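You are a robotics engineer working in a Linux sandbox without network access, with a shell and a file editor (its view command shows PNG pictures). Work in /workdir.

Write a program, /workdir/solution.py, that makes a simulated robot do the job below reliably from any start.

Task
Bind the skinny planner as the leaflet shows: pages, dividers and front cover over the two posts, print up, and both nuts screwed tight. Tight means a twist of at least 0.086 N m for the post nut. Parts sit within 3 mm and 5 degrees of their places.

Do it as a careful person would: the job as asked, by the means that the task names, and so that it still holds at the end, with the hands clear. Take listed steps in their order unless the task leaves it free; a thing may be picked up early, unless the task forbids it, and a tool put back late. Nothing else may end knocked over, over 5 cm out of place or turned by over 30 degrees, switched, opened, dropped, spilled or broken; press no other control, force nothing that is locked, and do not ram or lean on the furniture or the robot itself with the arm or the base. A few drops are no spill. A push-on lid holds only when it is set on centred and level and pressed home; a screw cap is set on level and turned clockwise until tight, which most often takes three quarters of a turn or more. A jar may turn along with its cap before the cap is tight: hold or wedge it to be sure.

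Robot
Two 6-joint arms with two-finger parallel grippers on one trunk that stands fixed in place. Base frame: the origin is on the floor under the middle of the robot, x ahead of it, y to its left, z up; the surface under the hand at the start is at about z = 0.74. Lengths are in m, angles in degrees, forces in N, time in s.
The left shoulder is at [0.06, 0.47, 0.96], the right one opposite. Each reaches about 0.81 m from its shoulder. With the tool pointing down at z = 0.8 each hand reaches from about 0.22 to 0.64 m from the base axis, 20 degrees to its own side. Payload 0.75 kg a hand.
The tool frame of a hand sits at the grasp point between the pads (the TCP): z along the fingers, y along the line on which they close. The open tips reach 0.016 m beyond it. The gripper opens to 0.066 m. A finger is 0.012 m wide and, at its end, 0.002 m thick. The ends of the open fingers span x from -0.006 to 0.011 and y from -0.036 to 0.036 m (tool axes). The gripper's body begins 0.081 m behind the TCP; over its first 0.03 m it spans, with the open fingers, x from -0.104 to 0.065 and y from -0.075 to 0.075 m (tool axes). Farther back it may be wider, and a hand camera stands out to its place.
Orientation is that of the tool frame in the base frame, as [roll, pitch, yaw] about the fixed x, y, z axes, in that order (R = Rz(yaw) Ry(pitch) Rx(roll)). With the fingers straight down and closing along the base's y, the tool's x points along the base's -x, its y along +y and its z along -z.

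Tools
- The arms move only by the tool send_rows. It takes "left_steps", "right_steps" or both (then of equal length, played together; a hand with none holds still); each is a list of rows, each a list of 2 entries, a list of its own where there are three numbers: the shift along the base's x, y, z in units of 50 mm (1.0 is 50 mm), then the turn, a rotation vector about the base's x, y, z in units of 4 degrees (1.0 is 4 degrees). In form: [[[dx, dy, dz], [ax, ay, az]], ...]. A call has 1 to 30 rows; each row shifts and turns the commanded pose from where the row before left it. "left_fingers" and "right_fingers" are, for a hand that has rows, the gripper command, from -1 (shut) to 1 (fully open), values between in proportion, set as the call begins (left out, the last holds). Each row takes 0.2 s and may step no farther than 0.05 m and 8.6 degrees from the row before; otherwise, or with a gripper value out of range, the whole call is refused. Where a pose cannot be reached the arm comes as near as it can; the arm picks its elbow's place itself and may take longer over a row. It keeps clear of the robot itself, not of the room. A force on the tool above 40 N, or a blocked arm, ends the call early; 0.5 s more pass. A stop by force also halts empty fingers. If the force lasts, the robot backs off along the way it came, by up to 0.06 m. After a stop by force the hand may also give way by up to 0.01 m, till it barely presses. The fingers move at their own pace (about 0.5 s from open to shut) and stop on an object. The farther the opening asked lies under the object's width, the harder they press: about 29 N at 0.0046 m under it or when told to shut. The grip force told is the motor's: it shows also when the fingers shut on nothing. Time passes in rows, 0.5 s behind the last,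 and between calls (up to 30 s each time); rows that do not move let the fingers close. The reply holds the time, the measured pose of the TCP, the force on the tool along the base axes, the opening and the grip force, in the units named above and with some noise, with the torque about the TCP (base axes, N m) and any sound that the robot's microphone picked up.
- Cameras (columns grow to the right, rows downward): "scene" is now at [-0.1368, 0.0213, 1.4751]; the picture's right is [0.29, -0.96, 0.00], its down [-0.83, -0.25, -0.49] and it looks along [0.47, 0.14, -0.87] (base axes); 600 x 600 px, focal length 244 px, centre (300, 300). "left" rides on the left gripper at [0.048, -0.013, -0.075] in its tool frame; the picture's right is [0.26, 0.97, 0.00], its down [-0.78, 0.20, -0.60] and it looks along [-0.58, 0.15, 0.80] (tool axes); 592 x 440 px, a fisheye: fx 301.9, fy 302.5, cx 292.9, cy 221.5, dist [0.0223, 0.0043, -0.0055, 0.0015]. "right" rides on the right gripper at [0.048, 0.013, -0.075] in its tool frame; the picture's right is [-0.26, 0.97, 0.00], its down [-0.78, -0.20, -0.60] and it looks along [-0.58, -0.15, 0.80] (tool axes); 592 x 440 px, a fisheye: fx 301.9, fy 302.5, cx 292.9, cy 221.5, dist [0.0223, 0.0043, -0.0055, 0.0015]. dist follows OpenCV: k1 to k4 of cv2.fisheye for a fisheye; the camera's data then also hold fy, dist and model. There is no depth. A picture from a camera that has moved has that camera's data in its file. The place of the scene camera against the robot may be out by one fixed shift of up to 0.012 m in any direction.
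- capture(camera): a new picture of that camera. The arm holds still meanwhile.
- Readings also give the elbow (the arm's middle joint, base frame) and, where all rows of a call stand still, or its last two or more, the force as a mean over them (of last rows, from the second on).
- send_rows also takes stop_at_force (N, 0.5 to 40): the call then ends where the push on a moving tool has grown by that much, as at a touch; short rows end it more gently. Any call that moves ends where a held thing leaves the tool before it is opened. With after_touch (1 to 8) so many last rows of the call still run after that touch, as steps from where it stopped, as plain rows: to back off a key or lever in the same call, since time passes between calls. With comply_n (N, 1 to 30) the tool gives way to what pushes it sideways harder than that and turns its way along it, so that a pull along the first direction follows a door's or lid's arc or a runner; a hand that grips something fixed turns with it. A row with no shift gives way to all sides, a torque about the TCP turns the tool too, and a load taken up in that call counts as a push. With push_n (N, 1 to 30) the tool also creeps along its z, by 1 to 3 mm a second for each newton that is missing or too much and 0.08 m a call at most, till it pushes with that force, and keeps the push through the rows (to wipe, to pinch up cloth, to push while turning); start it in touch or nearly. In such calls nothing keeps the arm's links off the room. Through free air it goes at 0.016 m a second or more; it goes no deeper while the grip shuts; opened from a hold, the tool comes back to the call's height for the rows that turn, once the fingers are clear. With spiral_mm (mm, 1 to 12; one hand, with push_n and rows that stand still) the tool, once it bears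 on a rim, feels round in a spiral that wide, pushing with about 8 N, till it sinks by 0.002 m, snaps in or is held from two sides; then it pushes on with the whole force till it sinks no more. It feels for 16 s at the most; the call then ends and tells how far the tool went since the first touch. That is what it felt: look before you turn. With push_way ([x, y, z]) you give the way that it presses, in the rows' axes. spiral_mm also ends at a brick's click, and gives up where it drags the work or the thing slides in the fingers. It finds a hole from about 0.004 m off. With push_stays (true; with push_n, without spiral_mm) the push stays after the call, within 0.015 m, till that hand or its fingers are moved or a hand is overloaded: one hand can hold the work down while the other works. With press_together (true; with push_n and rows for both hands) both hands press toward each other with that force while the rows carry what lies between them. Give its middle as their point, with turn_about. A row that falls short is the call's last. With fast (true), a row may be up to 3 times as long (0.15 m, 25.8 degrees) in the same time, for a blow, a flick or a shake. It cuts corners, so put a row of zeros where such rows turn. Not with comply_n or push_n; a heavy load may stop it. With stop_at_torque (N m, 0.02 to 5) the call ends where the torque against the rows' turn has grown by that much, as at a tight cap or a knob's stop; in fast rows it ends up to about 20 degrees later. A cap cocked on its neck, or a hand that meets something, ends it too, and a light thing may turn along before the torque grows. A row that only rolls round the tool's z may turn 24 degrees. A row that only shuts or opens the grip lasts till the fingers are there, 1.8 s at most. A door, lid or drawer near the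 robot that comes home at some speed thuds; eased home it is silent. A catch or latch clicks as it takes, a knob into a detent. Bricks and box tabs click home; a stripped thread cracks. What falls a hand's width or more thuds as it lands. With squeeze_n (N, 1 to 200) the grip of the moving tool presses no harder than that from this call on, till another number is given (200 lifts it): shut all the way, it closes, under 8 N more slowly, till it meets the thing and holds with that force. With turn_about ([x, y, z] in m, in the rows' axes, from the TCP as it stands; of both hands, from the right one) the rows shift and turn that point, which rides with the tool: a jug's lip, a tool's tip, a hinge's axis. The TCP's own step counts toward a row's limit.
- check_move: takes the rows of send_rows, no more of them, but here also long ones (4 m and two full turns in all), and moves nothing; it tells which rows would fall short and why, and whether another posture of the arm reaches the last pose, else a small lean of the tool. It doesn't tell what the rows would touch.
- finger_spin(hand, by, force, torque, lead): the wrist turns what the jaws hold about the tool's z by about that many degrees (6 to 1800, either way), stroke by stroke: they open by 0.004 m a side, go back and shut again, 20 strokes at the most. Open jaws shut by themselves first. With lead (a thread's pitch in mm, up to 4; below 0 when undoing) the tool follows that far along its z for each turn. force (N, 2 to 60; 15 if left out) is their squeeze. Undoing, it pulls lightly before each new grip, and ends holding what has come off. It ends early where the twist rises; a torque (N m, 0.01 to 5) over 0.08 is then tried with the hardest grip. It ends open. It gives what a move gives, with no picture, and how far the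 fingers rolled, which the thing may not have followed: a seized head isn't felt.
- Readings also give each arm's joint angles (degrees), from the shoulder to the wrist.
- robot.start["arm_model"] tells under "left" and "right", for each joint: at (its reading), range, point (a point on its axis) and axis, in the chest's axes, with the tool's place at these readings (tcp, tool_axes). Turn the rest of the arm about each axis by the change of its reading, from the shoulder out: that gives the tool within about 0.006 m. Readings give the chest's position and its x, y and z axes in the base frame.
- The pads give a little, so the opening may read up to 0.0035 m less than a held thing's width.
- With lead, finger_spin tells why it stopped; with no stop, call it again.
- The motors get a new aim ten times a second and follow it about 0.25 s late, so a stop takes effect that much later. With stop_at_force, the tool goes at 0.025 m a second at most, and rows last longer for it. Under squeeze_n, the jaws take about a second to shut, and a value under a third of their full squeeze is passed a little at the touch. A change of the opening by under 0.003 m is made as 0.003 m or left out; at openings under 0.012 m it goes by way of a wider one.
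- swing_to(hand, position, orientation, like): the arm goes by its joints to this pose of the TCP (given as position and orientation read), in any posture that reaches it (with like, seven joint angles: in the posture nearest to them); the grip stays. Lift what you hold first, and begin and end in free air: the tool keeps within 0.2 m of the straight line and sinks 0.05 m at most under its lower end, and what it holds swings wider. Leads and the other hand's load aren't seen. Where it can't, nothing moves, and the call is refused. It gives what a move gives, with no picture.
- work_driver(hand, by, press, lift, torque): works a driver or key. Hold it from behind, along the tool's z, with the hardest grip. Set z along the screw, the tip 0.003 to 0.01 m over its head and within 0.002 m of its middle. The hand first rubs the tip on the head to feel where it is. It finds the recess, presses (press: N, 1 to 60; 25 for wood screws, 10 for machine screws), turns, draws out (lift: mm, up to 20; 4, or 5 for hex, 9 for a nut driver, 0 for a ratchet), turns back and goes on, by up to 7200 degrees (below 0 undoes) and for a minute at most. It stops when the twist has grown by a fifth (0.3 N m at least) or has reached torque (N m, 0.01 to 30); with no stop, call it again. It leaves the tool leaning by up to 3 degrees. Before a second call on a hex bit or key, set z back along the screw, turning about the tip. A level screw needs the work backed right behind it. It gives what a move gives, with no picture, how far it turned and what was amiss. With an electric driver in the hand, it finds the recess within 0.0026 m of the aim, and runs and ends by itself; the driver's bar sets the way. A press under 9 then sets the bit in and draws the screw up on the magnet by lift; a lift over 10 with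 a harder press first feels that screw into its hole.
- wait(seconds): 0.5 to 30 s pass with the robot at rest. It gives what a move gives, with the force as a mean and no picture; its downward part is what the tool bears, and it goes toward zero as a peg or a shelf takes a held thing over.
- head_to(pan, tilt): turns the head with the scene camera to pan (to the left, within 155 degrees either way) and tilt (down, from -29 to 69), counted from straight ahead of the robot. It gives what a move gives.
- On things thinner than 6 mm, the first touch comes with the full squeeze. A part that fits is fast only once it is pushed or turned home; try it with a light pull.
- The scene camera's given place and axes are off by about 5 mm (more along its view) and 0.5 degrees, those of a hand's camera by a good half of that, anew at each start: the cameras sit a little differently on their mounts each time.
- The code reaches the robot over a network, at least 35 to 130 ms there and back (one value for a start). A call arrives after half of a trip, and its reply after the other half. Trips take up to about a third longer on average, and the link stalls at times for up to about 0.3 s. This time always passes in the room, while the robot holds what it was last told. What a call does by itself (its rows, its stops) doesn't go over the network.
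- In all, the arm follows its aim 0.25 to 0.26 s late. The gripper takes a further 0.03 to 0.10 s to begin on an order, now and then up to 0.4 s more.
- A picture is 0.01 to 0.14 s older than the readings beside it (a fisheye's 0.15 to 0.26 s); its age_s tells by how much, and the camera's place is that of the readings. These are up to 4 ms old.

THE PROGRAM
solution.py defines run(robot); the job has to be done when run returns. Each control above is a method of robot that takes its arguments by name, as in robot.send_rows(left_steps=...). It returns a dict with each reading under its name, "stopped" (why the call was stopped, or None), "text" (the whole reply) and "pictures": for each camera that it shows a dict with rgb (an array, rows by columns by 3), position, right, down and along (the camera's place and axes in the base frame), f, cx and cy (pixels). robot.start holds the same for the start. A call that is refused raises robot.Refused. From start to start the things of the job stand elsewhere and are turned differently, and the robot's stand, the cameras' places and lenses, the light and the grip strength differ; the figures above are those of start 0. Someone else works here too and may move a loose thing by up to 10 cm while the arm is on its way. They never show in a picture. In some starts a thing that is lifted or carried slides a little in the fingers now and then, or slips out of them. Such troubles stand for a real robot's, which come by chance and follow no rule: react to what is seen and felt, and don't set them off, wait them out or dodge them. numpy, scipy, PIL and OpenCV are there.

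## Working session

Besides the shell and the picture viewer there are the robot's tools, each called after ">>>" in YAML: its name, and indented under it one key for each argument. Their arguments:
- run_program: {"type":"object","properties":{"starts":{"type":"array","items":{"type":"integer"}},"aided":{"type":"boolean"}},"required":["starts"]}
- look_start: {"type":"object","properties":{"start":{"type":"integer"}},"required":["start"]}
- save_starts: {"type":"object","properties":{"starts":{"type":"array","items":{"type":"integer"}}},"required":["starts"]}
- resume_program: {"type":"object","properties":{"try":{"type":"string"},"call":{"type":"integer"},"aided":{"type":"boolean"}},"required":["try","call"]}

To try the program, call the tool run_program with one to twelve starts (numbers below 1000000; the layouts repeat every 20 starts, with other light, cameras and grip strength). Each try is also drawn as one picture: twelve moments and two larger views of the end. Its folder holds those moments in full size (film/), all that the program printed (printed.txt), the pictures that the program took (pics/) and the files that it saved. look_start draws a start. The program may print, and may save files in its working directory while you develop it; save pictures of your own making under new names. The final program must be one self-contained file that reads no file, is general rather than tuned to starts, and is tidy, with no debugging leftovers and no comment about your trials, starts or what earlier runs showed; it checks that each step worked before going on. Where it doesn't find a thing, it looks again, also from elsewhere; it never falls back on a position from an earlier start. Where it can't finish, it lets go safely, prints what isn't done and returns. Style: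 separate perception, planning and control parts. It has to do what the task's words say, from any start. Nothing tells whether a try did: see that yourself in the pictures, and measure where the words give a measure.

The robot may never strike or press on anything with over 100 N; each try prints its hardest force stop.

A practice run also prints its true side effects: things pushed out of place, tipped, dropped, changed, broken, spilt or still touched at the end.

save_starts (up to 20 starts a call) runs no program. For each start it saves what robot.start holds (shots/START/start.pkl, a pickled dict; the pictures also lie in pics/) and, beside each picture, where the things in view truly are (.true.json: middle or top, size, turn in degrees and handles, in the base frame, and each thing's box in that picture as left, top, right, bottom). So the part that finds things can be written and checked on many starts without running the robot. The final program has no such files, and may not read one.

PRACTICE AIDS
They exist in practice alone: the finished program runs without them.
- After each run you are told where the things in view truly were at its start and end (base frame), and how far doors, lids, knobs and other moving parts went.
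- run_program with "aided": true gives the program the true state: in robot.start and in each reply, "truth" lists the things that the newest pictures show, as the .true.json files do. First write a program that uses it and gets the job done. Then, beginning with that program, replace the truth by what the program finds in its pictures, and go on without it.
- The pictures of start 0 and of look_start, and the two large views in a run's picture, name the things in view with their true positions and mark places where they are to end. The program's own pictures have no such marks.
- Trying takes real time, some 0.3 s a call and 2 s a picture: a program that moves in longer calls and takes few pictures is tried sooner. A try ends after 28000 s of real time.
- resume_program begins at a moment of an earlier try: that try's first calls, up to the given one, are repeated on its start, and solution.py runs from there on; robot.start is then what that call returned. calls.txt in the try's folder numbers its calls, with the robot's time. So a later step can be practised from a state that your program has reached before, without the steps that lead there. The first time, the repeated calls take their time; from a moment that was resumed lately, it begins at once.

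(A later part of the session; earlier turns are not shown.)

```bash
cd /workdir && cat src/g_plan.py src/h_arm.py
```

```text
# ======================================================================================
# Planning: what lies where, and the ways to move it
# ======================================================================================

class Bench:
    """What is known to be on the table: loose parts, trays, and the planner, by its top sheet's pose."""

    def __init__(self):
        self.places = {part: [] for part in [*LEAFLET_ORDER, NUT]}
        self.trays = []
        self.planner = None
        self.bound = [BACK_COVER]

    @property
    def top(self):
        return self.bound[-1]

    @property
    def stack_z(self):
        return TABLE_Z + sum(part.thickness for part in self.bound)

    def usual_height(self, part):
        if part is self.top:
            return self.stack_z
        return (TRAY_FLOOR_Z if part is NUT else RAIL_Z) + part.thickness

    def bind(self, part, place):
        self.bound.append(part)
        self.places[part] = []
        self.planner = levelled(place, self.stack_z)

    def note_tray(self, tray):
        self.trays = [other for other in self.trays if apart(other, tray) > 0.2] + [tray]

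    def posts(self):
        return [at_height(self.planner @ shift(*post), POST_TOP_Z) for post in POSTS]

    def is_on_sheet(self, points):
        """Whether any of the points lies over a loose sheet."""
        return any((np.abs(carry(inverse(sheet), points)[:, :2]) < [70 * MM, 32 * MM]).all(1).any()
                   for part in LEAFLET_ORDER for sheet in self.places[part])

    def solids(self):
        """Everything on the table as boxes: the pose of the top face, its length and its width."""
        for tray, (x, y, length, width, z) in product(self.trays, TRAY_BOXES):
            yield at_height(tray @ shift(x * MM, y * MM), z), length * MM, width * MM
        for part, places in self.places.items():
            for place in places:
                yield place, part.length, part.width
        yield self.planner, self.top.length, self.top.width
        for post in self.posts():
            yield post, 2 * HOLE_RADIUS, 2 * HOLE_RADIUS

    def ground(self, points, margin=0.0):
        """The height of the highest thing within `margin` of each point."""
        heights = np.full(len(points), TABLE_Z)
        for face, length, width in self.solids():
            tops = face[2, 3] - (points[:, :2] - face[:2, 3]) @ face[:2, 2] / face[2, 2]
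            local = (np.c_[points[:, :2], tops] - face[:3, 3]) @ face[:3, :2]
            inside = (np.abs(local) < np.array([length, width]) / 2 + margin).all(1)
            heights[inside] = np.maximum(heights, tops)[inside]
        return heights

    def headroom(self, tool, part):
        """How far the fingertips stay above the ground while they close on a part or leave it."""
        tips = [carry(tool, finger_ends(opening)) for opening in np.linspace(part.width, opening_for(part), 3)]
        return (np.tile(tips[0][:, 2], 3) - self.ground(np.vstack(tips), 3 * MM)).min()

    def bears(self, tool, opening):
        """Whether the ground would stop the fingertips before the tool got there."""
        tips = carry(tool, finger_ends(opening))
        return (tips[:, 2] < self.ground(tips)).any()

    def landing(self, part, place):
        """A level pose on the highest thing under the part."""
        points = NUT.underside(place) if part is NUT else carry(place, part.footprint)
        return levelled(place, self.ground(points).max() + part.thickness)

    def resting_pose(self, part, place):
        """How the part would lie if it were put down there; None where it wouldn't lie still and clear."""
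        place = levelled(place)
        points = NUT.underside(place) if part is NUT else carry(place, part.footprint)
        for others, clearance in ((self.places[NUT], 25 * MM), ([self.planner], 80 * MM)):
            if any(np.linalg.norm(points[:, :2] - other[:2, 3], axis=1).min() < clearance for other in others):
                return None
        if self.is_on_sheet(points[np.linalg.norm(points[:, :2] - place[:2, 3], axis=1) < 30 * MM]):
            return None
        heights = self.ground(points)
        if part is NUT:
            is_flat = self.ground(points, 8 * MM).max() - heights.min() < 1 * MM
            return at_height(place, heights.max() + NUT.thickness) if is_flat else None
        terms = np.c_[np.ones(len(points)), part.footprint[:, :2]]
        planes = np.array([linprog([1, x * MM, y * MM], -terms, -heights, bounds=(None, None)).x
                           for x, y in ((8, 0), (-8, 8), (-8, -8))])
        z, slope_x, slope_y = planes.mean(0)
        if np.ptp(terms @ planes.T, axis=1).max() > 1.5 * MM or np.hypot(slope_x, slope_y) > 0.22:
            return None
        return at_height(place, z) @ tipped(slope_y, -slope_x) @ shift(z=part.thickness)

    def relay_spots(self, part):
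        """Places at the trays' near corners where a part can wait for its next grip."""
        if part is NUT:
            spots = [shift(x * MM, y * MM) for x, y in product((-80, -110), (-185, -100, -70, 70, 100, 185))]
        else:
            along = [shift(-72 * MM, y * MM) for y in (-86, -74, 74, 86)]
            across = [flat_pose(-90 * MM, y * MM, 0, np.pi / 2) for y in (-114, -100, 100, 114)]
            spots = [spot @ end for spot, end in product(TRAY_SLOTS + along + across, ENDS)]
        spots = [self.resting_pose(part, tray @ spot) for tray, spot in product(self.trays, spots)]
        return [spot for spot in spots if spot is not None]

    def turning_point(self, place):
        """The point nearest to a place at which the planner can be turned without meeting anything."""
        point = np.minimum(place[:3, 3], [FARTHEST_SLIDE_X - 70 * MM, np.inf, np.inf])
        for tray in self.trays:
            x, y, z = carry(inverse(tray), point)
            point = carry(tray, [x, np.sign(y) * max(abs(y), TRAY_SIDE + 90 * MM), z])
        return point


TRAVEL_Z = 0.816
NEAREST_FINGER_X, NEAREST_POST_X, FARTHEST_SLIDE_X = 0.212, 0.28, 0.49
WEDGE_GAP, WEDGE_ANGLE = 5 * MM, 8 * DEG
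LEANS = np.arange(-30, 31, 7.5) * DEG
RELAY_COST = 2.5


def lifted(tool):
    """The pose above, at which the hand and its load pass over everything."""
    return at_height(tool, max(tool[2, 3], TRAVEL_Z + 40 * MM * np.sin(tilt_of(tool @ DOWN))))


def opening_for(part):
    return min(part.width + 20 * MM, FULL_OPENING)


def full_depth(part):
    """How far the fingertips should reach below a part's top."""
    return (8 if part in (NUT, LEAFLET_ORDER[-1]) else 10) * MM


def grip_at(part, hold, depth):
    """The tool's pose in the part's frame."""
    middle = part.thickness / 2
    return shift(z=-middle) @ hold @ shift(z=TIP_DEPTH + middle - depth) @ DOWN


def free_depth(bench, part, place, hold):
    """The depth of grip that the ground round the part leaves room for."""
    headroom = bench.headroom(place @ grip_at(part, hold, full_depth(part)), part)
    return full_depth(part) + min(0, headroom - 0.5 * MM)


def holds(part, leans):
    """The ways to hold a part, each with its cost: upright and by the middle is best."""
    slides, ends = ([0], [np.eye(4)]) if part is NUT else ((0, -20, 20, -36, 36), ENDS)
    return [(abs(lean) / (10 * DEG) + abs(slide) / 10, shift(slide * MM) @ end @ tipped(0, lean))
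            for lean, slide, end in product(leans, slides, ends)]


def stances(part, place):
    """The poses that a part at this place may be taken to have: a nut is round."""
    if part is not NUT:
        return [place]
    return [flat_pose(*place[:3, 3], yaw) for yaw in np.arange(0, 360, 30) * DEG]


def strain(model, tool):
    """How awkward a low pose of the tool and the pose above it are; infinite if they won't do."""
    too_near = carry(tool, finger_ends(FULL_OPENING))[:, 0].min() < NEAREST_FINGER_X
    leans_out = carry(tool, HAND_BODY)[:, 0].max() > tool[0, 3] + 135 * MM
    low = None if too_near or leans_out else model.reach(tool)
    high = None if low is None else model.reach(lifted(tool))
    if high is None or abs(high[5] - low[5]) > np.pi:
        return np.inf
    leeway = min(model.leeway(low), model.leeway(high)) / DEG
    return max(0, 10 / leeway - 1) + 0.1 * abs(low[5]) if leeway > 2 else np.inf


@dataclass
class Leg:
    """One arm's way of taking a part from one place to another."""
    cost: float
    arm: object
    hold: np.ndarray
    start: np.ndarray
    end: np.ndarray
    is_last: bool = False


def plan_legs(bench, arm, part, place, ends, leans, enough):
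    """The cheapest few ways for an arm to take the part from its place to one of the ends."""
    legs = []
    for cost, hold in sorted(holds(part, leans), key=lambda option: option[0]):
        if len(legs) >= enough and cost > legs[enough - 1].cost:
            break
        grip = grip_at(part, hold, full_depth(part))
        starts = [(strain(arm.model, start @ grip), start) for start in stances(part, place)]
        starts = [(effort, start) for effort, start in starts if effort < np.inf]
        if not starts:
            continue
        end_effort, end = min(((strain(arm.model, end @ grip), end) for end in ends), key=lambda pair: pair[0])
        for effort, start in starts if end_effort < np.inf else []:
            depth = free_depth(bench, part, start, hold)
            if depth > 0:
                shallowness = (full_depth(part) - depth) / (2 * MM)
                legs.append(Leg(cost + effort + end_effort + shallowness, arm, hold, start, end))
        legs.sort(key=lambda leg: leg.cost)
    return legs[:enough]


def plan_route(bench, builder, arms, part, place, goal):
    """Yields first legs of the part's way to its goal, best first: straight there or by a relay."""
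    def last_legs(start, enough):
        return plan_legs(bench, builder, part, start, [goal], [0] if part is NUT else LEANS, enough)

    legs = last_legs(place, 4)
    for leg in legs:
        leg.is_last = True
    yield from (leg for leg in legs if leg.cost < RELAY_COST)
    legs = [leg for leg in legs if leg.cost >= RELAY_COST]
    for spot in bench.relay_spots(part):
        for onward, arm in product(last_legs(spot, 1), arms):
            for leg in plan_legs(bench, arm, part, place, stances(part, spot), LEANS, 3 if part is NUT else 1):
                leg.cost += RELAY_COST + onward.cost
                legs.append(leg)
    yield from sorted(legs, key=lambda leg: leg.cost)


def nut_goal(model, post):
    """The nut's pose on top of a post, turned so that the wrist has a whole stroke before it."""
    for yaw in (0, np.pi):
        place = flat_pose(*post[:2, 3], POST_TOP_Z + NUT.thickness, yaw)
        angles = model.reach(place @ DOWN)
        if angles is not None:
            return place @ flat_pose(0, 0, 0, 133 * DEG - angles[5])
    return place


@dataclass
class Slide:
    """A way of sliding the planner over the table: the tool's pose in its frame, and its poses."""
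    cost: float
    grip: np.ndarray
    way: list


def wedges(bench, model, post, trays):
    """Poses in which the planner can't turn along with this post's nut, each with its cost.

    The corner that is farthest from the post then swings against the side of a tray.
    """
    found = []
    from_corner = flat_pose(0, 0, 0, -WEDGE_ANGLE) @ shift(-bench.top.length / 2, bench.top.width / 2) @ ENDS[post]
    for tray, side, along in product(trays, ENDS, np.arange(-80, 81, 20) * MM):
        wall = at_height(tray @ side @ shift(along, TRAY_SIDE + WEDGE_GAP), bench.stack_z)
        place = wall @ from_corner
        end = at_height(place @ shift(*POSTS[post]), POST_TOP_Z)
        faces_planner = (inverse(wall) @ bench.planner)[1, 3] > -20 * MM
        if faces_planner and end[0, 3] > NEAREST_POST_X and bench.top.underside(place)[:, 0].max() < FARTHEST_SLIDE_X:
            found.append((abs(along) / (40 * MM) + 2 * strain(model, nut_goal(model, end) @ DOWN), place))
    return found


def plan_slides(bench, model, goals):
    """The ways to slide the planner to one of the goals, given with their costs; best first."""
    slides, start = [], bench.planner
    for (cost, goal), end in product(goals, ENDS):
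        grip, point = grip_at(bench.top, end, 12 * MM), bench.turning_point(goal)
        way = [start, pose(start[:3, :3], point), pose(goal[:3, :3], point), goal]
        cost += np.mean([strain(model, place @ grip) for place in way]) + apart(start, goal) / 0.15
        if cost < np.inf:
            rolls = np.abs(np.diff([model.reach(place @ grip)[5] for place in way]))
            if rolls.max() < np.pi:
                slides.append(Slide(cost + 0.4 * rolls.sum(), grip, way))
    return sorted(slides, key=lambda slide: slide.cost)
# ======================================================================================
# Control: one arm
# ======================================================================================

class Setback(Exception):
    """A step didn't work out as planned."""


def take_picture(robot, camera, gains=1.0):
    return Picture(robot.capture(camera=camera)["pictures"][camera], gains)


class Arm:
    """Moves one hand to true poses and takes pictures with its camera.

    A joint trails its aim by its friction, so each aim leads the wanted angle by that much.
    """
    FRICTION = np.array([0.3, 0.8, 0.55, 0.3, 0.35, 0.45]) * DEG
    RUN_UP = np.array([1.5, 1.5, 1.5, 1.5, -1.5, 1.5]) * DEG
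    STIFFNESS = np.array([200.0, 200, 200, 40, 40, 40])
    SHOULDER, WRIST = np.eye(6)[[1, 5]]

    def __init__(self, robot, hand):
        self.robot, self.hand = robot, hand
        start = robot.start
        chest = pose(nearest_rotation(np.array(start["chest axes"]).T), start["chest position"])
        self.chain = Chain(start["arm_model"][hand], chest)
        self.read(start)
        self.aim = solve_angles(self.chain.forward, pose(DOWN[:3, :3], start[hand + "_position"]), self.angles)[0]
        self.grip(FULL_OPENING)
        self.bias = self.aim - self.angles
        picture = take_picture(robot, hand)
        self.gains = white_balance(picture)
        self.told_mount = inverse(self.chain.forward(self.angles)[0]) @ picture.pose
        self.model = ArmModel(self.chain, self.told_mount)
        self.mounts = []

    @property
    def tool(self):
        return self.model.tool(self.angles)

    def read(self, reply):
        reading = pose(Rotation.from_euler("xyz", reply[self.hand + "_orientation"], degrees=True).as_matrix(),
                       reply[self.hand + "_position"])
        joints = np.radians(reply[self.hand + "_joint angles"])[self.chain.real]
        self.angles = solve_angles(self.chain.forward, reading, joints)[0]
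        self.opening = reply[self.hand + "_grip_width"]
        self.reply = reply

    def holds(self, part):
        return abs(self.opening - part.width + 1 * MM) < 3 * MM

    def look(self, learn_mount=False):
        """A picture taken at rest, with the camera's true pose and the fingers masked."""
        for _ in range(4):
            picture = take_picture(self.robot, self.hand, self.gains)
            reading = picture.pose @ inverse(self.told_mount)
            at_rest = is_near(reading, self.chain.forward(self.angles)[0], 0.35 * MM)
            self.angles = solve_angles(self.chain.forward, reading, self.angles)[0]
            if at_rest:
                break
        mount = fit_mount(picture, reading, self.opening) if learn_mount else None
        if mount is not None:
            self.mounts.append(mount[:3, 3])
            self.model.mount = pose(self.told_mount[:3, :3], np.median(self.mounts, 0))
        picture.pose = self.model.camera(self.angles)
        hide_fingers(picture, self.model.camera_in_tool(), self.opening)
        return picture

    def rows(self, aims):
        poses = [self.chain.forward(aim)[0] for aim in [self.aim, *aims]]
        steps = [difference(to, start) for start, to in zip(poses, poses[1:])]
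        rows = [[(step[:3] / (50 * MM)).tolist(), (step[3:] / (4 * DEG)).tolist()] for step in steps]
        return {self.hand + "_steps": rows}

    def short_steps(self, aims):
        """The aims, with more between them where a row would go too far. A mere roll may go farther."""
        steps = []
        for start, to in zip([self.aim, *aims], aims):
            step = difference(self.chain.forward(to)[0], self.chain.forward(start)[0])
            most = 23 * DEG if np.allclose(to[:5], start[:5], 0, 1e-7) else 7.5 * DEG
            count = 1 + int(max(np.linalg.norm(step[:3]) / (45 * MM), np.linalg.norm(step[3:]) / most))
            steps += list(np.linspace(start, to, count + 1)[1:])
        return steps

    def send(self, aims, **options):
        """Plays the joint aims, one to a row; tells whether they ran to their end."""
        aims = self.short_steps(aims)
        for first in range(0, len(aims), 30):
            batch = aims[first:first + 30]
            self.read(self.robot.send_rows(**self.rows(batch), **options))
            self.aim = batch[-1]
            if self.reply["stopped"] or "commanded pose is now" in self.reply["text"]:
                self.aim, self.bias = self.angles.copy(), np.zeros(6)
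                return False
        return True

    def follow(self, path, rest=0, trust=1.0):
        """Takes the joints along a path. `trust` is how far the aim is then corrected by the readings."""
        lead = np.clip(self.aim - self.bias - self.angles, -self.FRICTION, self.FRICTION)
        aims = []
        for start, to in zip([self.angles, *path], path):
            lead = np.clip(lead + 4 * (to - start), -self.FRICTION, self.FRICTION)
            aims.append(to + lead + self.bias)
        if not self.send(aims + aims[-1:] * rest):
            raise Setback(f"the {self.hand} arm fell short ({self.reply['stopped'] or 'out of reach'})")
        self.bias = self.bias + trust * (path[-1] - self.angles)

    def angles_for(self, goal):
        angles = self.model.reach(goal)
        if angles is None:
            raise Setback(f"the {self.hand} arm can't reach {np.round(goal[:3, 3], 3)}")
        return angles

    def move(self, *goals, pace=30 * MM, rest=0, trust=1.0):
        """Goes in straight lines through the goals, by at most `pace` a row."""
        path = [self.angles]
        for goal in goals:
            path += straight_path(self.model, path[-1], self.angles_for(goal), pace)
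        self.follow(path[1:], rest, trust)

    def accepts(self, *goals):
        """Whether the robot would let the hand go through the goals."""
        path = [self.angles]
        for goal in goals:
            line = straight_path(self.model, path[-1], self.angles_for(goal), 50 * MM)
            path += line[::-(len(line) // (30 // len(goals)) + 1)][::-1]
        reply = self.robot.check_move(**self.rows([angles + self.bias for angles in path[1:]]))
        return "every row is in reach" in reply["text"]

    def rise(self, rest=0):
        """Goes straight up to the height for travelling."""
        if lifted(self.tool)[2, 3] > self.tool[2, 3] + 8 * MM:
            above = solve_angles(self.model.forward, lifted(self.tool), self.angles)[0]
            self.follow(straight_path(self.model, self.angles, above, 10 * MM), rest)

    def travel(self, tool):
        """Goes to the pose above the given one and comes to rest there."""
        self.rise()
        self.move(lifted(tool), rest=3)

    def run_up(self, angles, trust):
        """Comes to the angles from above with all joints moving, which lands them most alike."""
        shares = (1, 1, 0.5, 0.25, 0.12, 0.05, 0)
        self.follow([angles - share * self.RUN_UP for share in shares], 3, trust)

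    def settle(self, angles, is_there):
        for trust in [0.6] + [0.4] * 11:
            self.run_up(angles, trust)
            if is_there():
                return

    def set_on(self, goal, points):
        """Brings points of the load (in the tool frame) to where the goal has them, and 5 mm deeper.

        The last stretch is made by the shoulder alone, so that no other joint can slip.
        """
        angles = self.angles_for(goal)
        upward = self.SHOULDER / self.model.forward(angles)[1][2, 1]

        def height():
            return (self.tool - goal)[2, 3]

        def is_there():
            arrival = self.model.tool(self.angles - height() * upward)
            misses = np.linalg.norm((carry(arrival, points) - carry(goal, points))[:, :2], axis=1)
            return misses.max() < 0.5 * MM and height() > 0.7 * MM

        self.move(shift(z=20 * MM) @ goal)
        self.run_up(angles + 7 * MM * upward, 1.0)
        self.settle(angles + 3 * MM * upward, is_there)
        way = (height() + 5 * MM) * upward
        self.follow([self.angles - share * way for share in np.linspace(0.2, 1, 5)], 2, 0.0)

    def pressing(self, force):
        """What to add to the aim so that the soft joints press the tool down with a force."""
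        return -force * self.chain.forward(self.angles)[1][2] / self.STIFFNESS

    def fingers(self, opening):
        return {self.hand + "_fingers": float(np.clip(2 * opening / FULL_OPENING - 1, -1, 1))}

    def grip(self, opening, **options):
        self.send([self.aim] * 3, **self.fingers(opening), **options)
```

```bash
cd /workdir && cat src/i_find.py src/e_sight.py src/b_edges.py
```

```text
# ======================================================================================
# Control: finding things with both arms
# ======================================================================================

class Crew:
    """The two arms, of which one works while the other is parked, and what they have seen."""
    OVERVIEW_Z = 1.02
    SWEEP = [shift(x, y) for x, y in product((0.34, 0.46), (0.25, 0.0, 0.5, -0.25, 0.7))]
    CALIBRATION_VIEWS = [(0, 0, 0.84, 0), (0.02, 0.03, 0.816, 70), (0.02, -0.03, 0.816, -70), (0.03, 0, 0.816, 0)]

    def __init__(self, robot):
        self.robot = robot
        self.arms = [Arm(robot, hand) for hand in ("left", "right")]
        self.scene_gains = white_balance(Picture(robot.start["pictures"]["scene"]))
        self.at_work = list(self.arms)
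        self.arm = None
        self.bench = Bench()
        self.lost_at = {}

    def park(self, but=None):
        for arm in [arm for arm in self.at_work if arm is not but]:
            arm.travel(flat_pose(0.27, 0.85 * arm.chain.shoulder[1, 3], 0.97, 0) @ DOWN)
            self.at_work.remove(arm)

    def use(self, arm):
        self.park(but=arm)
        self.arm, self.at_work = arm, [arm]
        return arm

    def look_from(self, view, arm=None):
        """A picture with the tool at a pose, by the nearer arm if none is given; None if it's out of reach."""
        arm = arm or min(self.arms, key=lambda arm: apart(view, arm.chain.shoulder))
        if strain(arm.model, view) == np.inf or not self.use(arm).accepts(lifted(arm.tool), view):
            return None
        arm.travel(view)
        return arm.look(learn_mount=not arm.model.landmarks)

    def overview(self, centre):
        return self.look_from(flat_pose(max(centre[0, 3] - 0.085, 0.26), centre[1, 3], self.OVERVIEW_Z, 0) @ DOWN)

    def spot(self, picture, part, area):
        """Places where a picture from afar seems to show the part, other than those known."""
        bench = self.bench
        if part is not NUT:
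            return spot_sheets(picture, part, bench.usual_height(part), area, PLAUSIBLE, part is not bench.top)
        return [place for place in spot_nuts(picture, bench.usual_height(NUT), area)
                if all(apart(place, other) > 20 * MM for other in bench.places[NUT] + bench.posts())]

    def survey(self, centre):
        """Notes the sheets that lie round a place, their tray and the nut in it."""
        picture, bench, area = self.overview(centre), self.bench, area_round(centre, 0.24)
        if picture is None:
            return
        for part in LEAFLET_ORDER:
            if not bench.places[part] and part not in bench.bound:
                bench.places[part] = spot_sheets(picture, part, bench.usual_height(part), area, SURE)[:1]
        sheets = [place for part in LEAFLET_ORDER for place in bench.places[part] if apart(place, centre) < 0.2]
        tray = spot_tray(picture, [sheet @ inverse(slot) for sheet, slot in product([centre, *sheets], TRAY_SLOTS)])
        if tray is not None:
            bench.note_tray(tray)
            bench.places[NUT] += [place for place in self.spot(picture, NUT, area)
                                  if bench.ground(place[None, :3, 3], 3 * MM)[0] == TRAY_FLOOR_Z][:1]

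    def sight_tray(self, arm, guess):
        """Measures a tray from above the side that faces the planner; gives the best pose known."""
        side = np.sign((inverse(guess) @ self.bench.planner)[1, 3])
        guesses = [guess @ flat_pose(x * MM, y * MM, 0, 0) for x, y in product((0, -20, 20), repeat=2)]
        for x, y, yaw in ((0, 0.13, 75), (-0.05, 0.15, 55), (0, 0.19, 90)):
            view = at_height(guess @ flat_pose(x, side * y, 0, -side * yaw * DEG), self.OVERVIEW_Z - 0.03)
            picture = self.look_from(view @ DOWN, arm)
            tray = None if picture is None else spot_tray(picture, guesses)
            if tray is not None:
                self.bench.note_tray(tray)
                return tray
        return guess

    def learn_from(self, picture, fit, z):
        """Lets the arm learn from a sheet that lies level at a known height; gives the sheet's pose."""
        arm = self.arm
        if not arm.model.landmarks or tilt_of(fit.place) > 1.5 * DEG or abs(fit.place[2, 3] - z) > 3 * MM:
            return fit.place
        landmark = Landmark(levelled(fit.place, z), z)
        arm.model.learn(landmark, arm.angles, fit)
        picture.pose = arm.model.camera(arm.angles)
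        return landmark.place

    def measure(self, picture, part, guess):
        """The pose of a part near the guess in a close picture; or None."""
        bench = self.bench
        if part is not NUT:
            fit = sight_sheet(picture, part, guess)
            return None if fit is None else self.learn_from(picture, fit, bench.usual_height(part))
        for place in sight_nuts(picture, guess, 0.11):
            if all(apart(place, post) > 10 * MM for post in bench.posts()):
                z = bench.ground(place[None, :3, 3])[0] + NUT.thickness
                return seen_at_height(picture, place, z) if abs(z - place[2, 3]) < 5 * MM else place
        return None

    def inspect(self, part, guess):
        picture = self.look_from(flat_pose(max(guess[0, 3] + 0.01, 0.25), guess[1, 3], 0.84, 0) @ DOWN)
        return None if picture is None else self.measure(picture, part, guess)

    def look_round(self, part, centre):
        """Yields the places of a part that an overview hints at and a close look bears out."""
        picture = self.overview(centre)
        for guess in [] if picture is None else self.spot(picture, part, area_round(centre, 0.2))[:2]:
            place = self.inspect(part, guess)
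            if place is not None:
                yield place

    def hunt(self, part):
        """Yields the places of a part that may be anywhere, beginning with the head camera's hints."""
        self.park()
        scene = take_picture(self.robot, "scene", self.scene_gains)
        for centre in self.spot(scene, part, WORK_AREA)[:2] + self.SWEEP:
            yield from self.look_round(part, centre)

    def whereabouts(self, part):
        """Yields places of a loose part: near where it was lost, where it was seen, then anywhere."""
        if part in self.lost_at:
            yield from self.look_round(part, self.lost_at.pop(part))
        known = self.bench.places[part]
        while known:
            place = known.pop(0)
            yield place
            yield from self.look_round(part, place)
        yield from self.hunt(part)

    def find(self, part):
        for place in self.hunt(part):
            return levelled(place, self.bench.usual_height(part))
        raise Setback(f"the {part.name} can't be found")

    def calibrate(self, part):
        """Finds a sheet and learns the errors of the arm next to it from several views; gives its pose."""
        place = self.find(part)
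        arm, landmark = self.arm, Landmark(place, place[2, 3])
        for x, y, z, yaw in self.CALIBRATION_VIEWS:
            view = at_height(shift(x, y) @ flat_pose(*landmark.place[:3, 3], yaw * DEG), z) @ DOWN
            if strain(arm.model, view) < np.inf and arm.accepts(view):
                arm.travel(view)
                fit = sight_sheet(arm.look(learn_mount=True), part, landmark.place)
                if fit is not None:
                    arm.model.learn(landmark, arm.angles, fit)
        if len(landmark.sightings) < 2 or arm.model.worst_miss(landmark) > 1.5 * MM:
            arm.model.forget(landmark)
            raise Setback(f"the views of the {part.name} don't agree")
        return landmark.place
WORK_AREA = (0.12, 0.62, -0.45, 0.85)
FARTHEST_X = 0.56
SHEET_SPREAD = [5 * MM] * 3 + [2 * DEG] * 3
SHEET_REACHES = (12, 8, 5, 3, 2, 2)
SURE, PLAUSIBLE = 0.8, 0.55


def area_round(place, reach):
    x, y = place[:2, 3]
    return x - reach, x + reach, y - reach, y + reach


def seen_at_height(picture, place, z):
    """The pose slid along its line of sight to the height z."""
    sight = (place - picture.pose)[:3, 3]
    return shift(*sight * (z - place[2, 3]) / sight[2]) @ place


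def white_balance(picture):
    """The gains for red, green and blue that give the table its own hue in a view from afar."""
    image, shown = top_view(picture, TABLE_Z, WORK_AREA, 5 * MM)
    colours, table = image[shown], np.array(TABLE_COLOUR, float)
    for width in (0.5, 0.3, 0.15, 0.1, 0.1):
        distances = np.linalg.norm((contrast_features(colours) - contrast_features(table)) * [0.4, 1, 1], axis=1)
        table = np.average(colours, 0, np.exp(-0.5 * (distances / width) ** 2) + 1e-9)
    gains = TABLE_COLOUR / table
    return np.clip(gains / gains.mean(), 0.75, 1.3)


def has_colour(picture, part, place):
    """Whether both halves of a plain sheet are nearer its colour than another sheet's or the table's."""
    if part.colour == BLACK:
        return True
    rivals = [sheet.colour for sheet in LEAFLET_ORDER if sheet is not part]
    palette = contrast_features([part.colour, TABLE_COLOUR, *rivals])
    for y in (-17 * MM, 17 * MM):
        pixels = picture.pixels_of(carry(place, [[(x, y, 0) for x in np.linspace(-50, 50, 21) * MM]]))
        colours = picture.sample(pixels)[picture.shows(pixels)]
        if len(colours) > 3:
            distances = np.linalg.norm((palette - contrast_features(np.median(colours, 0))) * [0.3, 1, 1], axis=1)
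            if distances[0] > 1.3 * distances.min():
                return False
    return True


def both_ends(*places):
    return [place @ end for place, end in product(places, ENDS)]


def sheet_candidates(picture, part, z, area, pitch, count):
    """Likely level poses of a sheet, best first; each may be turned end for end."""
    yaws = np.arange(0, 360 if part.colour == BLACK else 180, 10) * DEG
    places = search(picture, part, z, area, pitch, yaws, 12)
    return [place for place in places if has_colour(picture, part, place)][:count]


def fit_leaning(picture, part, place, reaches):
    """Fits a sheet that looks as if it lay about there, but may lean and lie higher or lower."""
    leans = [tipped(x * DEG, y * DEG) for x, y in product((-34, -17, 0, 17, 34), (-12, 0, 12))]
    starts = [seen_at_height(picture, place, z) @ lean for lean, z in product(leans, (0.746, 0.758, 0.770, 0.782))]
    for survivors in (6, 1):
        fits = [fit_edges(picture, part.edges, start, [6 * MM] * 3 + [8 * DEG] * 3, reaches) for start in starts]
        fits = sorted(fits, key=lambda fit: -fit.support)[:survivors]
        starts = both_ends(*[fit.place @ shift(x * MM) for fit in fits for x in (-8, 0, 8)])
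    return fits[0]


def spot_sheets(picture, part, z, area, enough, may_lean=False):
    """Where a picture taken from afar shows the sheet, likeliest first."""
    spread, reaches = [8 * MM, 8 * MM, 5 * MM, 1 * DEG, 1 * DEG, 5 * DEG], (5, 3, 2, 2)
    candidates = sheet_candidates(picture, part, z, area, 3 * MM, 4)
    fits = [best_fit(picture, part.edges, both_ends(place), spread, reaches) for place in candidates]
    if may_lean and all(fit.support < SURE for fit in fits):
        fits += [fit_leaning(picture, part, place, reaches) for place in candidates[:2]]
    places = []
    for fit in sorted(fits, key=lambda fit: -fit.support):
        place = levelled(seen_at_height(picture, fit.place, z))
        if fit.support > enough and place[0, 3] < FARTHEST_X and all(apart(place, p) > 20 * MM for p in places):
            places.append(place)
    return places


def sight_sheet(picture, part, guess):
    """Measures a sheet that lies near the guess in a close picture, level or leaning; or None."""
    def measured(place):
        return best_fit(picture, part.edges, both_ends(place), SHEET_SPREAD, SHEET_REACHES)

    def attempts():
        yield measured(guess)
        candidates = sheet_candidates(picture, part, guess[2, 3], area_round(guess, 0.17), 2.5 * MM, 3)
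        yield from map(measured, candidates)
        yield from (fit_leaning(picture, part, place, SHEET_REACHES) for place in candidates[:2])

    fits = []
    for fit in attempts():
        if fit.support > PLAUSIBLE and has_colour(picture, part, fit.place):
            fits.append(fit)
            if fit.support > SURE:
                break
    return measured(max(fits, key=lambda fit: fit.support).place) if fits else None


def sight_level_sheet(picture, part, guess):
    """Measures a sheet that is known to lie level and at the height of the guess; or None."""
    spread = [5 * MM, 5 * MM, 0.7 * MM, 0.4 * DEG, 0.4 * DEG, 3 * DEG]
    fit = fit_edges(picture, part.edges, guess, spread, SHEET_REACHES)
    return fit if fit.support > PLAUSIBLE else None


def sight_held(picture, part, guess):
    """Measures a part in the fingers, where it may have slid since it was at the guess; or None."""
    if part is NUT:
        slides = [shift(z=z * MM) for z in (-2, -4, -6)]
        spread, reaches, enough = [1 * MM, 1 * MM, 0.5 * MM, 1e-3, 1e-3, 1e-4], (6, 4, 3, 2, 2), 0.3
    else:
        slides = [shift(x * MM, 0, z * MM) @ tipped(0, lean * DEG)
                  for x in (-7, 0, 7) for z in (0, -6) for lean in (-7, 0, 7)]
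        spread, reaches, enough = [3 * MM] * 3 + [3 * DEG] * 3, SHEET_REACHES, PLAUSIBLE
    fit = fit_edges(picture, part.edges, guess, spread, reaches)
    if fit.support < SURE:
        slid = best_fit(picture, part.edges, [guess @ slide for slide in slides], spread, reaches)
        fit = slid if slid.support > fit.support + 0.05 else fit
    return fit if fit.support > enough else None


def sight_posts(picture, top, posts):
    """Measures posts that stand in the holes of the top sheet; the fit is level with their ends."""
    eye = carry(inverse(top), picture.pose[:3, 3])
    edges = np.vstack([post_edges(post, eye) for post in posts])
    starts = [top @ shift(x * MM, y * MM) for x, y in ((0, 0), (0.6, 0), (-0.6, 0), (0, 0.6), (0, -0.6))]
    spread = [1 * MM, 1 * MM, 0.05 * MM, 1e-4, 1e-4, 1 * DEG if len(posts) > 1 else 1e-4]
    return best_fit(picture, edges, starts, spread, (3, 2, 2))


def nut_candidates(picture, z, area, pitch, count, sides):
    """Level poses of spots that are yellower than what lies round them, best first.

    Of twelve sides, the given number with the least contrast count.
    """
    image, shown = top_view(picture, z, area, pitch)
    image = np.maximum(image, 0) + 10
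    brass = np.log(image[..., 0] / image[..., 2])
    x, y = np.meshgrid(*[np.arange(-int(15 * MM / pitch), int(15 * MM / pitch) + 1) * pitch / MM] * 2)
    radius, sector = np.hypot(x, y), np.floor(np.arctan2(y, x) / (30 * DEG)) % 12
    contrasts = []
    for k in range(12):
        ring, outside = ((sector == k) & (low < radius) & (radius < high) for low, high in ((2.5, 6.5), (10, 15)))
        contrasts.append(under(brass, (ring / ring.sum() - outside / outside.sum()).astype(np.float32)))
    scores = np.sort(contrasts, 0)[:sides].mean(0) * cv2.erode(shown.astype(np.uint8), (radius < 5).astype(np.uint8))
    return [flat_pose(x, y, z, 0) for row, column, x, y in peaks(scores, area, pitch, 15 * MM, count)
            if scores[row, column] > 0.25]


def spot_nuts(picture, z, area):
    """Where a picture taken from afar shows nuts, likeliest first."""
    return [place for place in nut_candidates(picture, z, area, 1.2 * MM, 6, 2) if place[0, 3] < FARTHEST_X]


def sight_nuts(picture, guess, reach):
    """Measures the upright nuts within `reach` of the guess in a close picture, nearest first."""
    edges, z = np.vstack([NUT.edges, NUT_BORE]), guess[2, 3]
    fits = [best_fit(picture, edges, [seen_at_height(picture, place, z + rise * MM) for rise in (0, -7, 7)],
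                     [3 * MM] * 3 + [1e-3, 1e-3, 1e-4], (6, 4, 3, 2, 2))
            for place in nut_candidates(picture, z, area_round(guess, reach + 15 * MM), 0.6 * MM, 5, 6)]
    places = [flat_pose(*fit.place[:3, 3], yaw_of(guess)) for fit in fits if fit.support > PLAUSIBLE]
    return sorted(places, key=lambda place: apart(place, guess))


def sight_nut_on_post(picture, seat):
    """The pose of a nut on the post that goes through `seat`, at the height where it's seen; or None."""
    for place in sight_nuts(picture, seat, 5 * MM):
        places = [seen_at_height(picture, place, seat[2, 3] + rise) for rise in np.arange(-2, 10, 0.25) * MM]
        place = min(places, key=lambda place: apart(place, seat))
        if apart(place, seat) < 2.5 * MM:
            return place
    return None


def spot_tray(picture, guesses):
    """The pose of a tray that lies near one of the guesses; or None."""
    spread = [5 * MM, 5 * MM, 1 * MM, 0.3 * DEG, 0.3 * DEG, 3 * DEG]
    fit = best_fit(picture, TRAY_EDGES, [at_height(guess, TRAY_RIM_Z) for guess in guesses], spread, (8, 5, 3, 2))
    return levelled(fit.place, TRAY_RIM_Z) if fit.support > PLAUSIBLE else None
# ======================================================================================
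# The parts and the gripper
# ======================================================================================

# An edge is a row of numbers: a point on it, its direction, the way out of the area that it
# bounds, whether that area is the brighter (1) or the darker side (-1), and the wall under it.
POINT, ALONG, OUTWARD, POLARITY, WALL = slice(0, 3), slice(3, 6), slice(6, 9), 9, 10


def line_edges(start, end, outward, polarity=0, wall=0.0, trim=1.5, pitch=1.5):
    """Edges along a line that is given in millimetres."""
    start, end = np.array(start, float), np.array(end, float)
    length = np.linalg.norm(end - start)
    along = (end - start) / length
    places = np.linspace(trim, length - trim, max(2, int((length - 2 * trim) / pitch) + 1))
    return np.array([[*(start + along * s) * MM, *along, *outward, polarity, wall] for s in places])


def outline_edges(corners, **options):
    """Edges round a flat polygon whose corners (millimetres) run counter-clockwise."""
    corners = np.c_[corners, np.zeros(len(corners))]
    return np.vstack([line_edges(a, b, np.cross(unit(b - a), [0, 0, 1]), **options)
                      for a, b in zip(corners, np.roll(corners, -1, 0))
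                      if np.linalg.norm(b - a) > 4])


def circle_edges(x, y, radius, polarity=0, count=16, wall=0.0):
    """Edges round a flat circle that is given in millimetres."""
    return np.array([[(x + radius * np.cos(a)) * MM, (y + radius * np.sin(a)) * MM, 0,
                      -np.sin(a), np.cos(a), 0, np.cos(a), np.sin(a), 0, polarity, wall]
                     for a in (np.arange(count) + 0.5) * 2 * np.pi / count])


def box(x0, x1, y0, y1):
    return [(x0, y0), (x1, y0), (x1, y1), (x0, y1)]


TABLE_Z, TRAY_FLOOR_Z, TRAY_RIM_Z, RAIL_Z, POST_TOP_Z = 0.740, 0.746, 0.750, 0.758, 0.775
POSTS = np.array([[-36.0, 18.4, 0], [36.0, 18.4, 0]]) * MM
HOLE_RADIUS = 3.2 * MM
SHEET = box(-58.5, 58.5, -28, 28)

BLACK, CREAM, WHITE = (22, 21, 23), (205, 188, 152), (215, 200, 178)
TRAY_COLOUR, TABLE_COLOUR = (64, 64, 63), (184, 164, 126)


@dataclass(eq=False)
class Part:
    """A part as seen from above: coloured patches to search for and edges to measure by."""
    name: str
    thickness: float
    patches: list
    edges: np.ndarray
    length: float = 117 * MM
    width: float = 56 * MM

    @property
    def colour(self):
        return self.patches[0][1]

    @cached_property
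    def footprint(self):
        """A grid of points over the sheet and its tab."""
        outlines = [np.float32(patch) for patch, _ in self.patches]
        grid = [(x, y) for x in np.arange(-58.5, 70, 3) for y in np.linspace(-28, 28, 19)]
        inside = [p for p in grid if any(cv2.pointPolygonTest(o, p, False) >= 0 for o in outlines)]
        return np.c_[inside, np.zeros(len(inside))] * MM

    def underside(self, place):
        """The corners of the part's lower face."""
        corners = box(-self.length / 2, self.length / 2, -self.width / 2, self.width / 2)
        return carry(place, np.c_[corners, [-self.thickness] * 4])


def rim_edges(thickness, polarity=0):
    return outline_edges(SHEET, polarity=polarity, wall=thickness, trim=4, pitch=2)


def hole_edges():
    return np.vstack([circle_edges(x, y, HOLE_RADIUS / MM, polarity=-1) for x, y, _ in POSTS / MM])


def page_block(name, colour):
    return Part(name, 5 * MM, [(SHEET, colour)], np.vstack([rim_edges(5 * MM), hole_edges()]))


def divider(name, colour, tab_y):
    tab = [(58.5, tab_y - 12), (69.5, tab_y - 10), (69.5, tab_y + 10), (58.5, tab_y + 12)]
    rim = rim_edges(3 * MM)
    rim = rim[(rim[:, 0] < 58 * MM) | (np.abs(rim[:, 1] - tab_y * MM) > 14 * MM)]
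    dots = [circle_edges(-48.73 + 19.9 * (column + row % 2 / 2), 8.75 - 6.31 * row, 1.95, 1, 6)
            for row in range(6) for column in range(5 - row % 2)]
    return Part(name, 3 * MM, [(SHEET, colour), (tab, colour)], np.vstack([rim, hole_edges(), *dots]))


def printed_cover(name, patches, colour):
    edges = [rim_edges(3 * MM, polarity=-1)] + [outline_edges(p, polarity=1) for p in patches]
    return Part(name, 3 * MM, [(SHEET, BLACK)] + [(p, colour) for p in patches], np.vstack(edges))


STRIPES = [(-47.07, -38.3), (-30.05, -21.27), (-12.89, -5.58), (22.31, 30.05), (38.3, 47.07)]
BACK_COVER = printed_cover("back cover", [box(-55.9, 55.9, -26.25, 12.25)], CREAM)
LEAFLET_ORDER = [
    page_block("note pages", (145, 168, 186)),
    divider("teal divider", (40, 140, 112), -13),
    page_block("week pages", WHITE),
    divider("orange divider", (215, 112, 34), 13),
    page_block("month pages", (212, 140, 146)),
    printed_cover("front cover", [box(*stripe, -26.25, 12.15) for stripe in STRIPES], WHITE),
]

NUT = Part("nut", 10 * MM, [], circle_edges(0, 0, 7.3, count=60, wall=10 * MM), 14.6 * MM, 14.6 * MM)
NUT_BORE = circle_edges(0, 0, 2.75, polarity=-1)
THREAD_PITCH, THREAD_TURNS = 0.7 * MM, 6

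# A tray's frame is turned like the sheets in its slots. Its floor, rims and rails are boxes,
# given by their middle, length and width in millimetres and by the height of their top.
TRAY_EDGES = outline_edges(box(-136, 136, -126, 126), polarity=-1, trim=5, pitch=5)
TRAY_SIDE = 130 * MM
TRAY_SLOTS = [shift(15 * MM, y * MM) for y in (-86, 0, 86)]
TRAY_BOXES = ([(0, 0, 280, 260, TRAY_FLOOR_Z)]
              + [(x, 0, 4, 260, TRAY_RIM_Z) for x in (-138, 138)]
              + [(0, y, 280, 4, TRAY_RIM_Z) for y in (-128, 128)]
              + [(x, 0, 9, 234, RAIL_Z) for x in (-25, 55)])


def post_edges(post, eye):
    """The outline of a post's chamfered top as seen from `eye`, in a frame level with that top."""
    radius, top_radius, chamfer = 2.55, 1.6, 1.8
    away = (post - eye)[:2] / eye[2]
    bearing = np.arctan2(away[1], away[0])
    edges = []
    for angle in bearing + np.linspace(-80, 80, 13) * DEG:
        out = np.array([np.cos(angle), np.sin(angle), 0])
        shoulder_shows = radius - chamfer * (away @ out[:2]) > top_radius
        point = out * radius - [0, 0, chamfer] if shoulder_shows else out * top_radius
        edges.append([*(post + point * MM), -out[1], out[0], 0, *out, 0, 0])
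    for angle in bearing + np.array([-90, 90]) * DEG:
        out = np.array([np.cos(angle), np.sin(angle), 0])
        edges += [[*(post + (out * radius - [0, 0, depth]) * MM), 0, 0, 1, *out, 0, 0]
                  for depth in np.linspace(chamfer, 7, 6)]
    return np.array(edges)


DOWN = pose(np.diag([-1.0, 1.0, -1.0]))
TIP_DEPTH = 16 * MM
FULL_OPENING = 66 * MM
HAND_BODY = np.c_[box(-104, 65, -75, 75), [-81] * 4] * MM
# The outline of a finger's end, in millimetres in the tool frame, from its pad outwards.
FINGER_INNER = [(-15.75, 3.87, -24), (-1.57, 0, 16), (7.6, 0, 16)]
FINGER_OUTER = [(8.2, 2.19, 16), (12.3, 10.54, -4)]


def finger_corners(opening, side):
    return (np.array(FINGER_INNER + FINGER_OUTER) + [0, opening / MM / 2, 0]) * [1, side, 1]


def finger_ends(opening):
    """The corners of both fingers' ends, in the tool frame."""
    return np.vstack([finger_corners(opening, side)[1:4] for side in (1, -1)]) * MM


def finger_edges(opening):
    edges = []
    for side in (1, -1):
        up_inside, far, near, outside, up_outside = finger_corners(opening, side)
        edges += [line_edges(far, near, (0, -side, 0), -1, trim=1, pitch=0.7),
                  line_edges(far, up_inside, (-1, 0, 0), -1, trim=3),
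                  line_edges(outside, up_outside, (1, 0, 0), -1, trim=2, pitch=1)]
    return np.vstack(edges)
```

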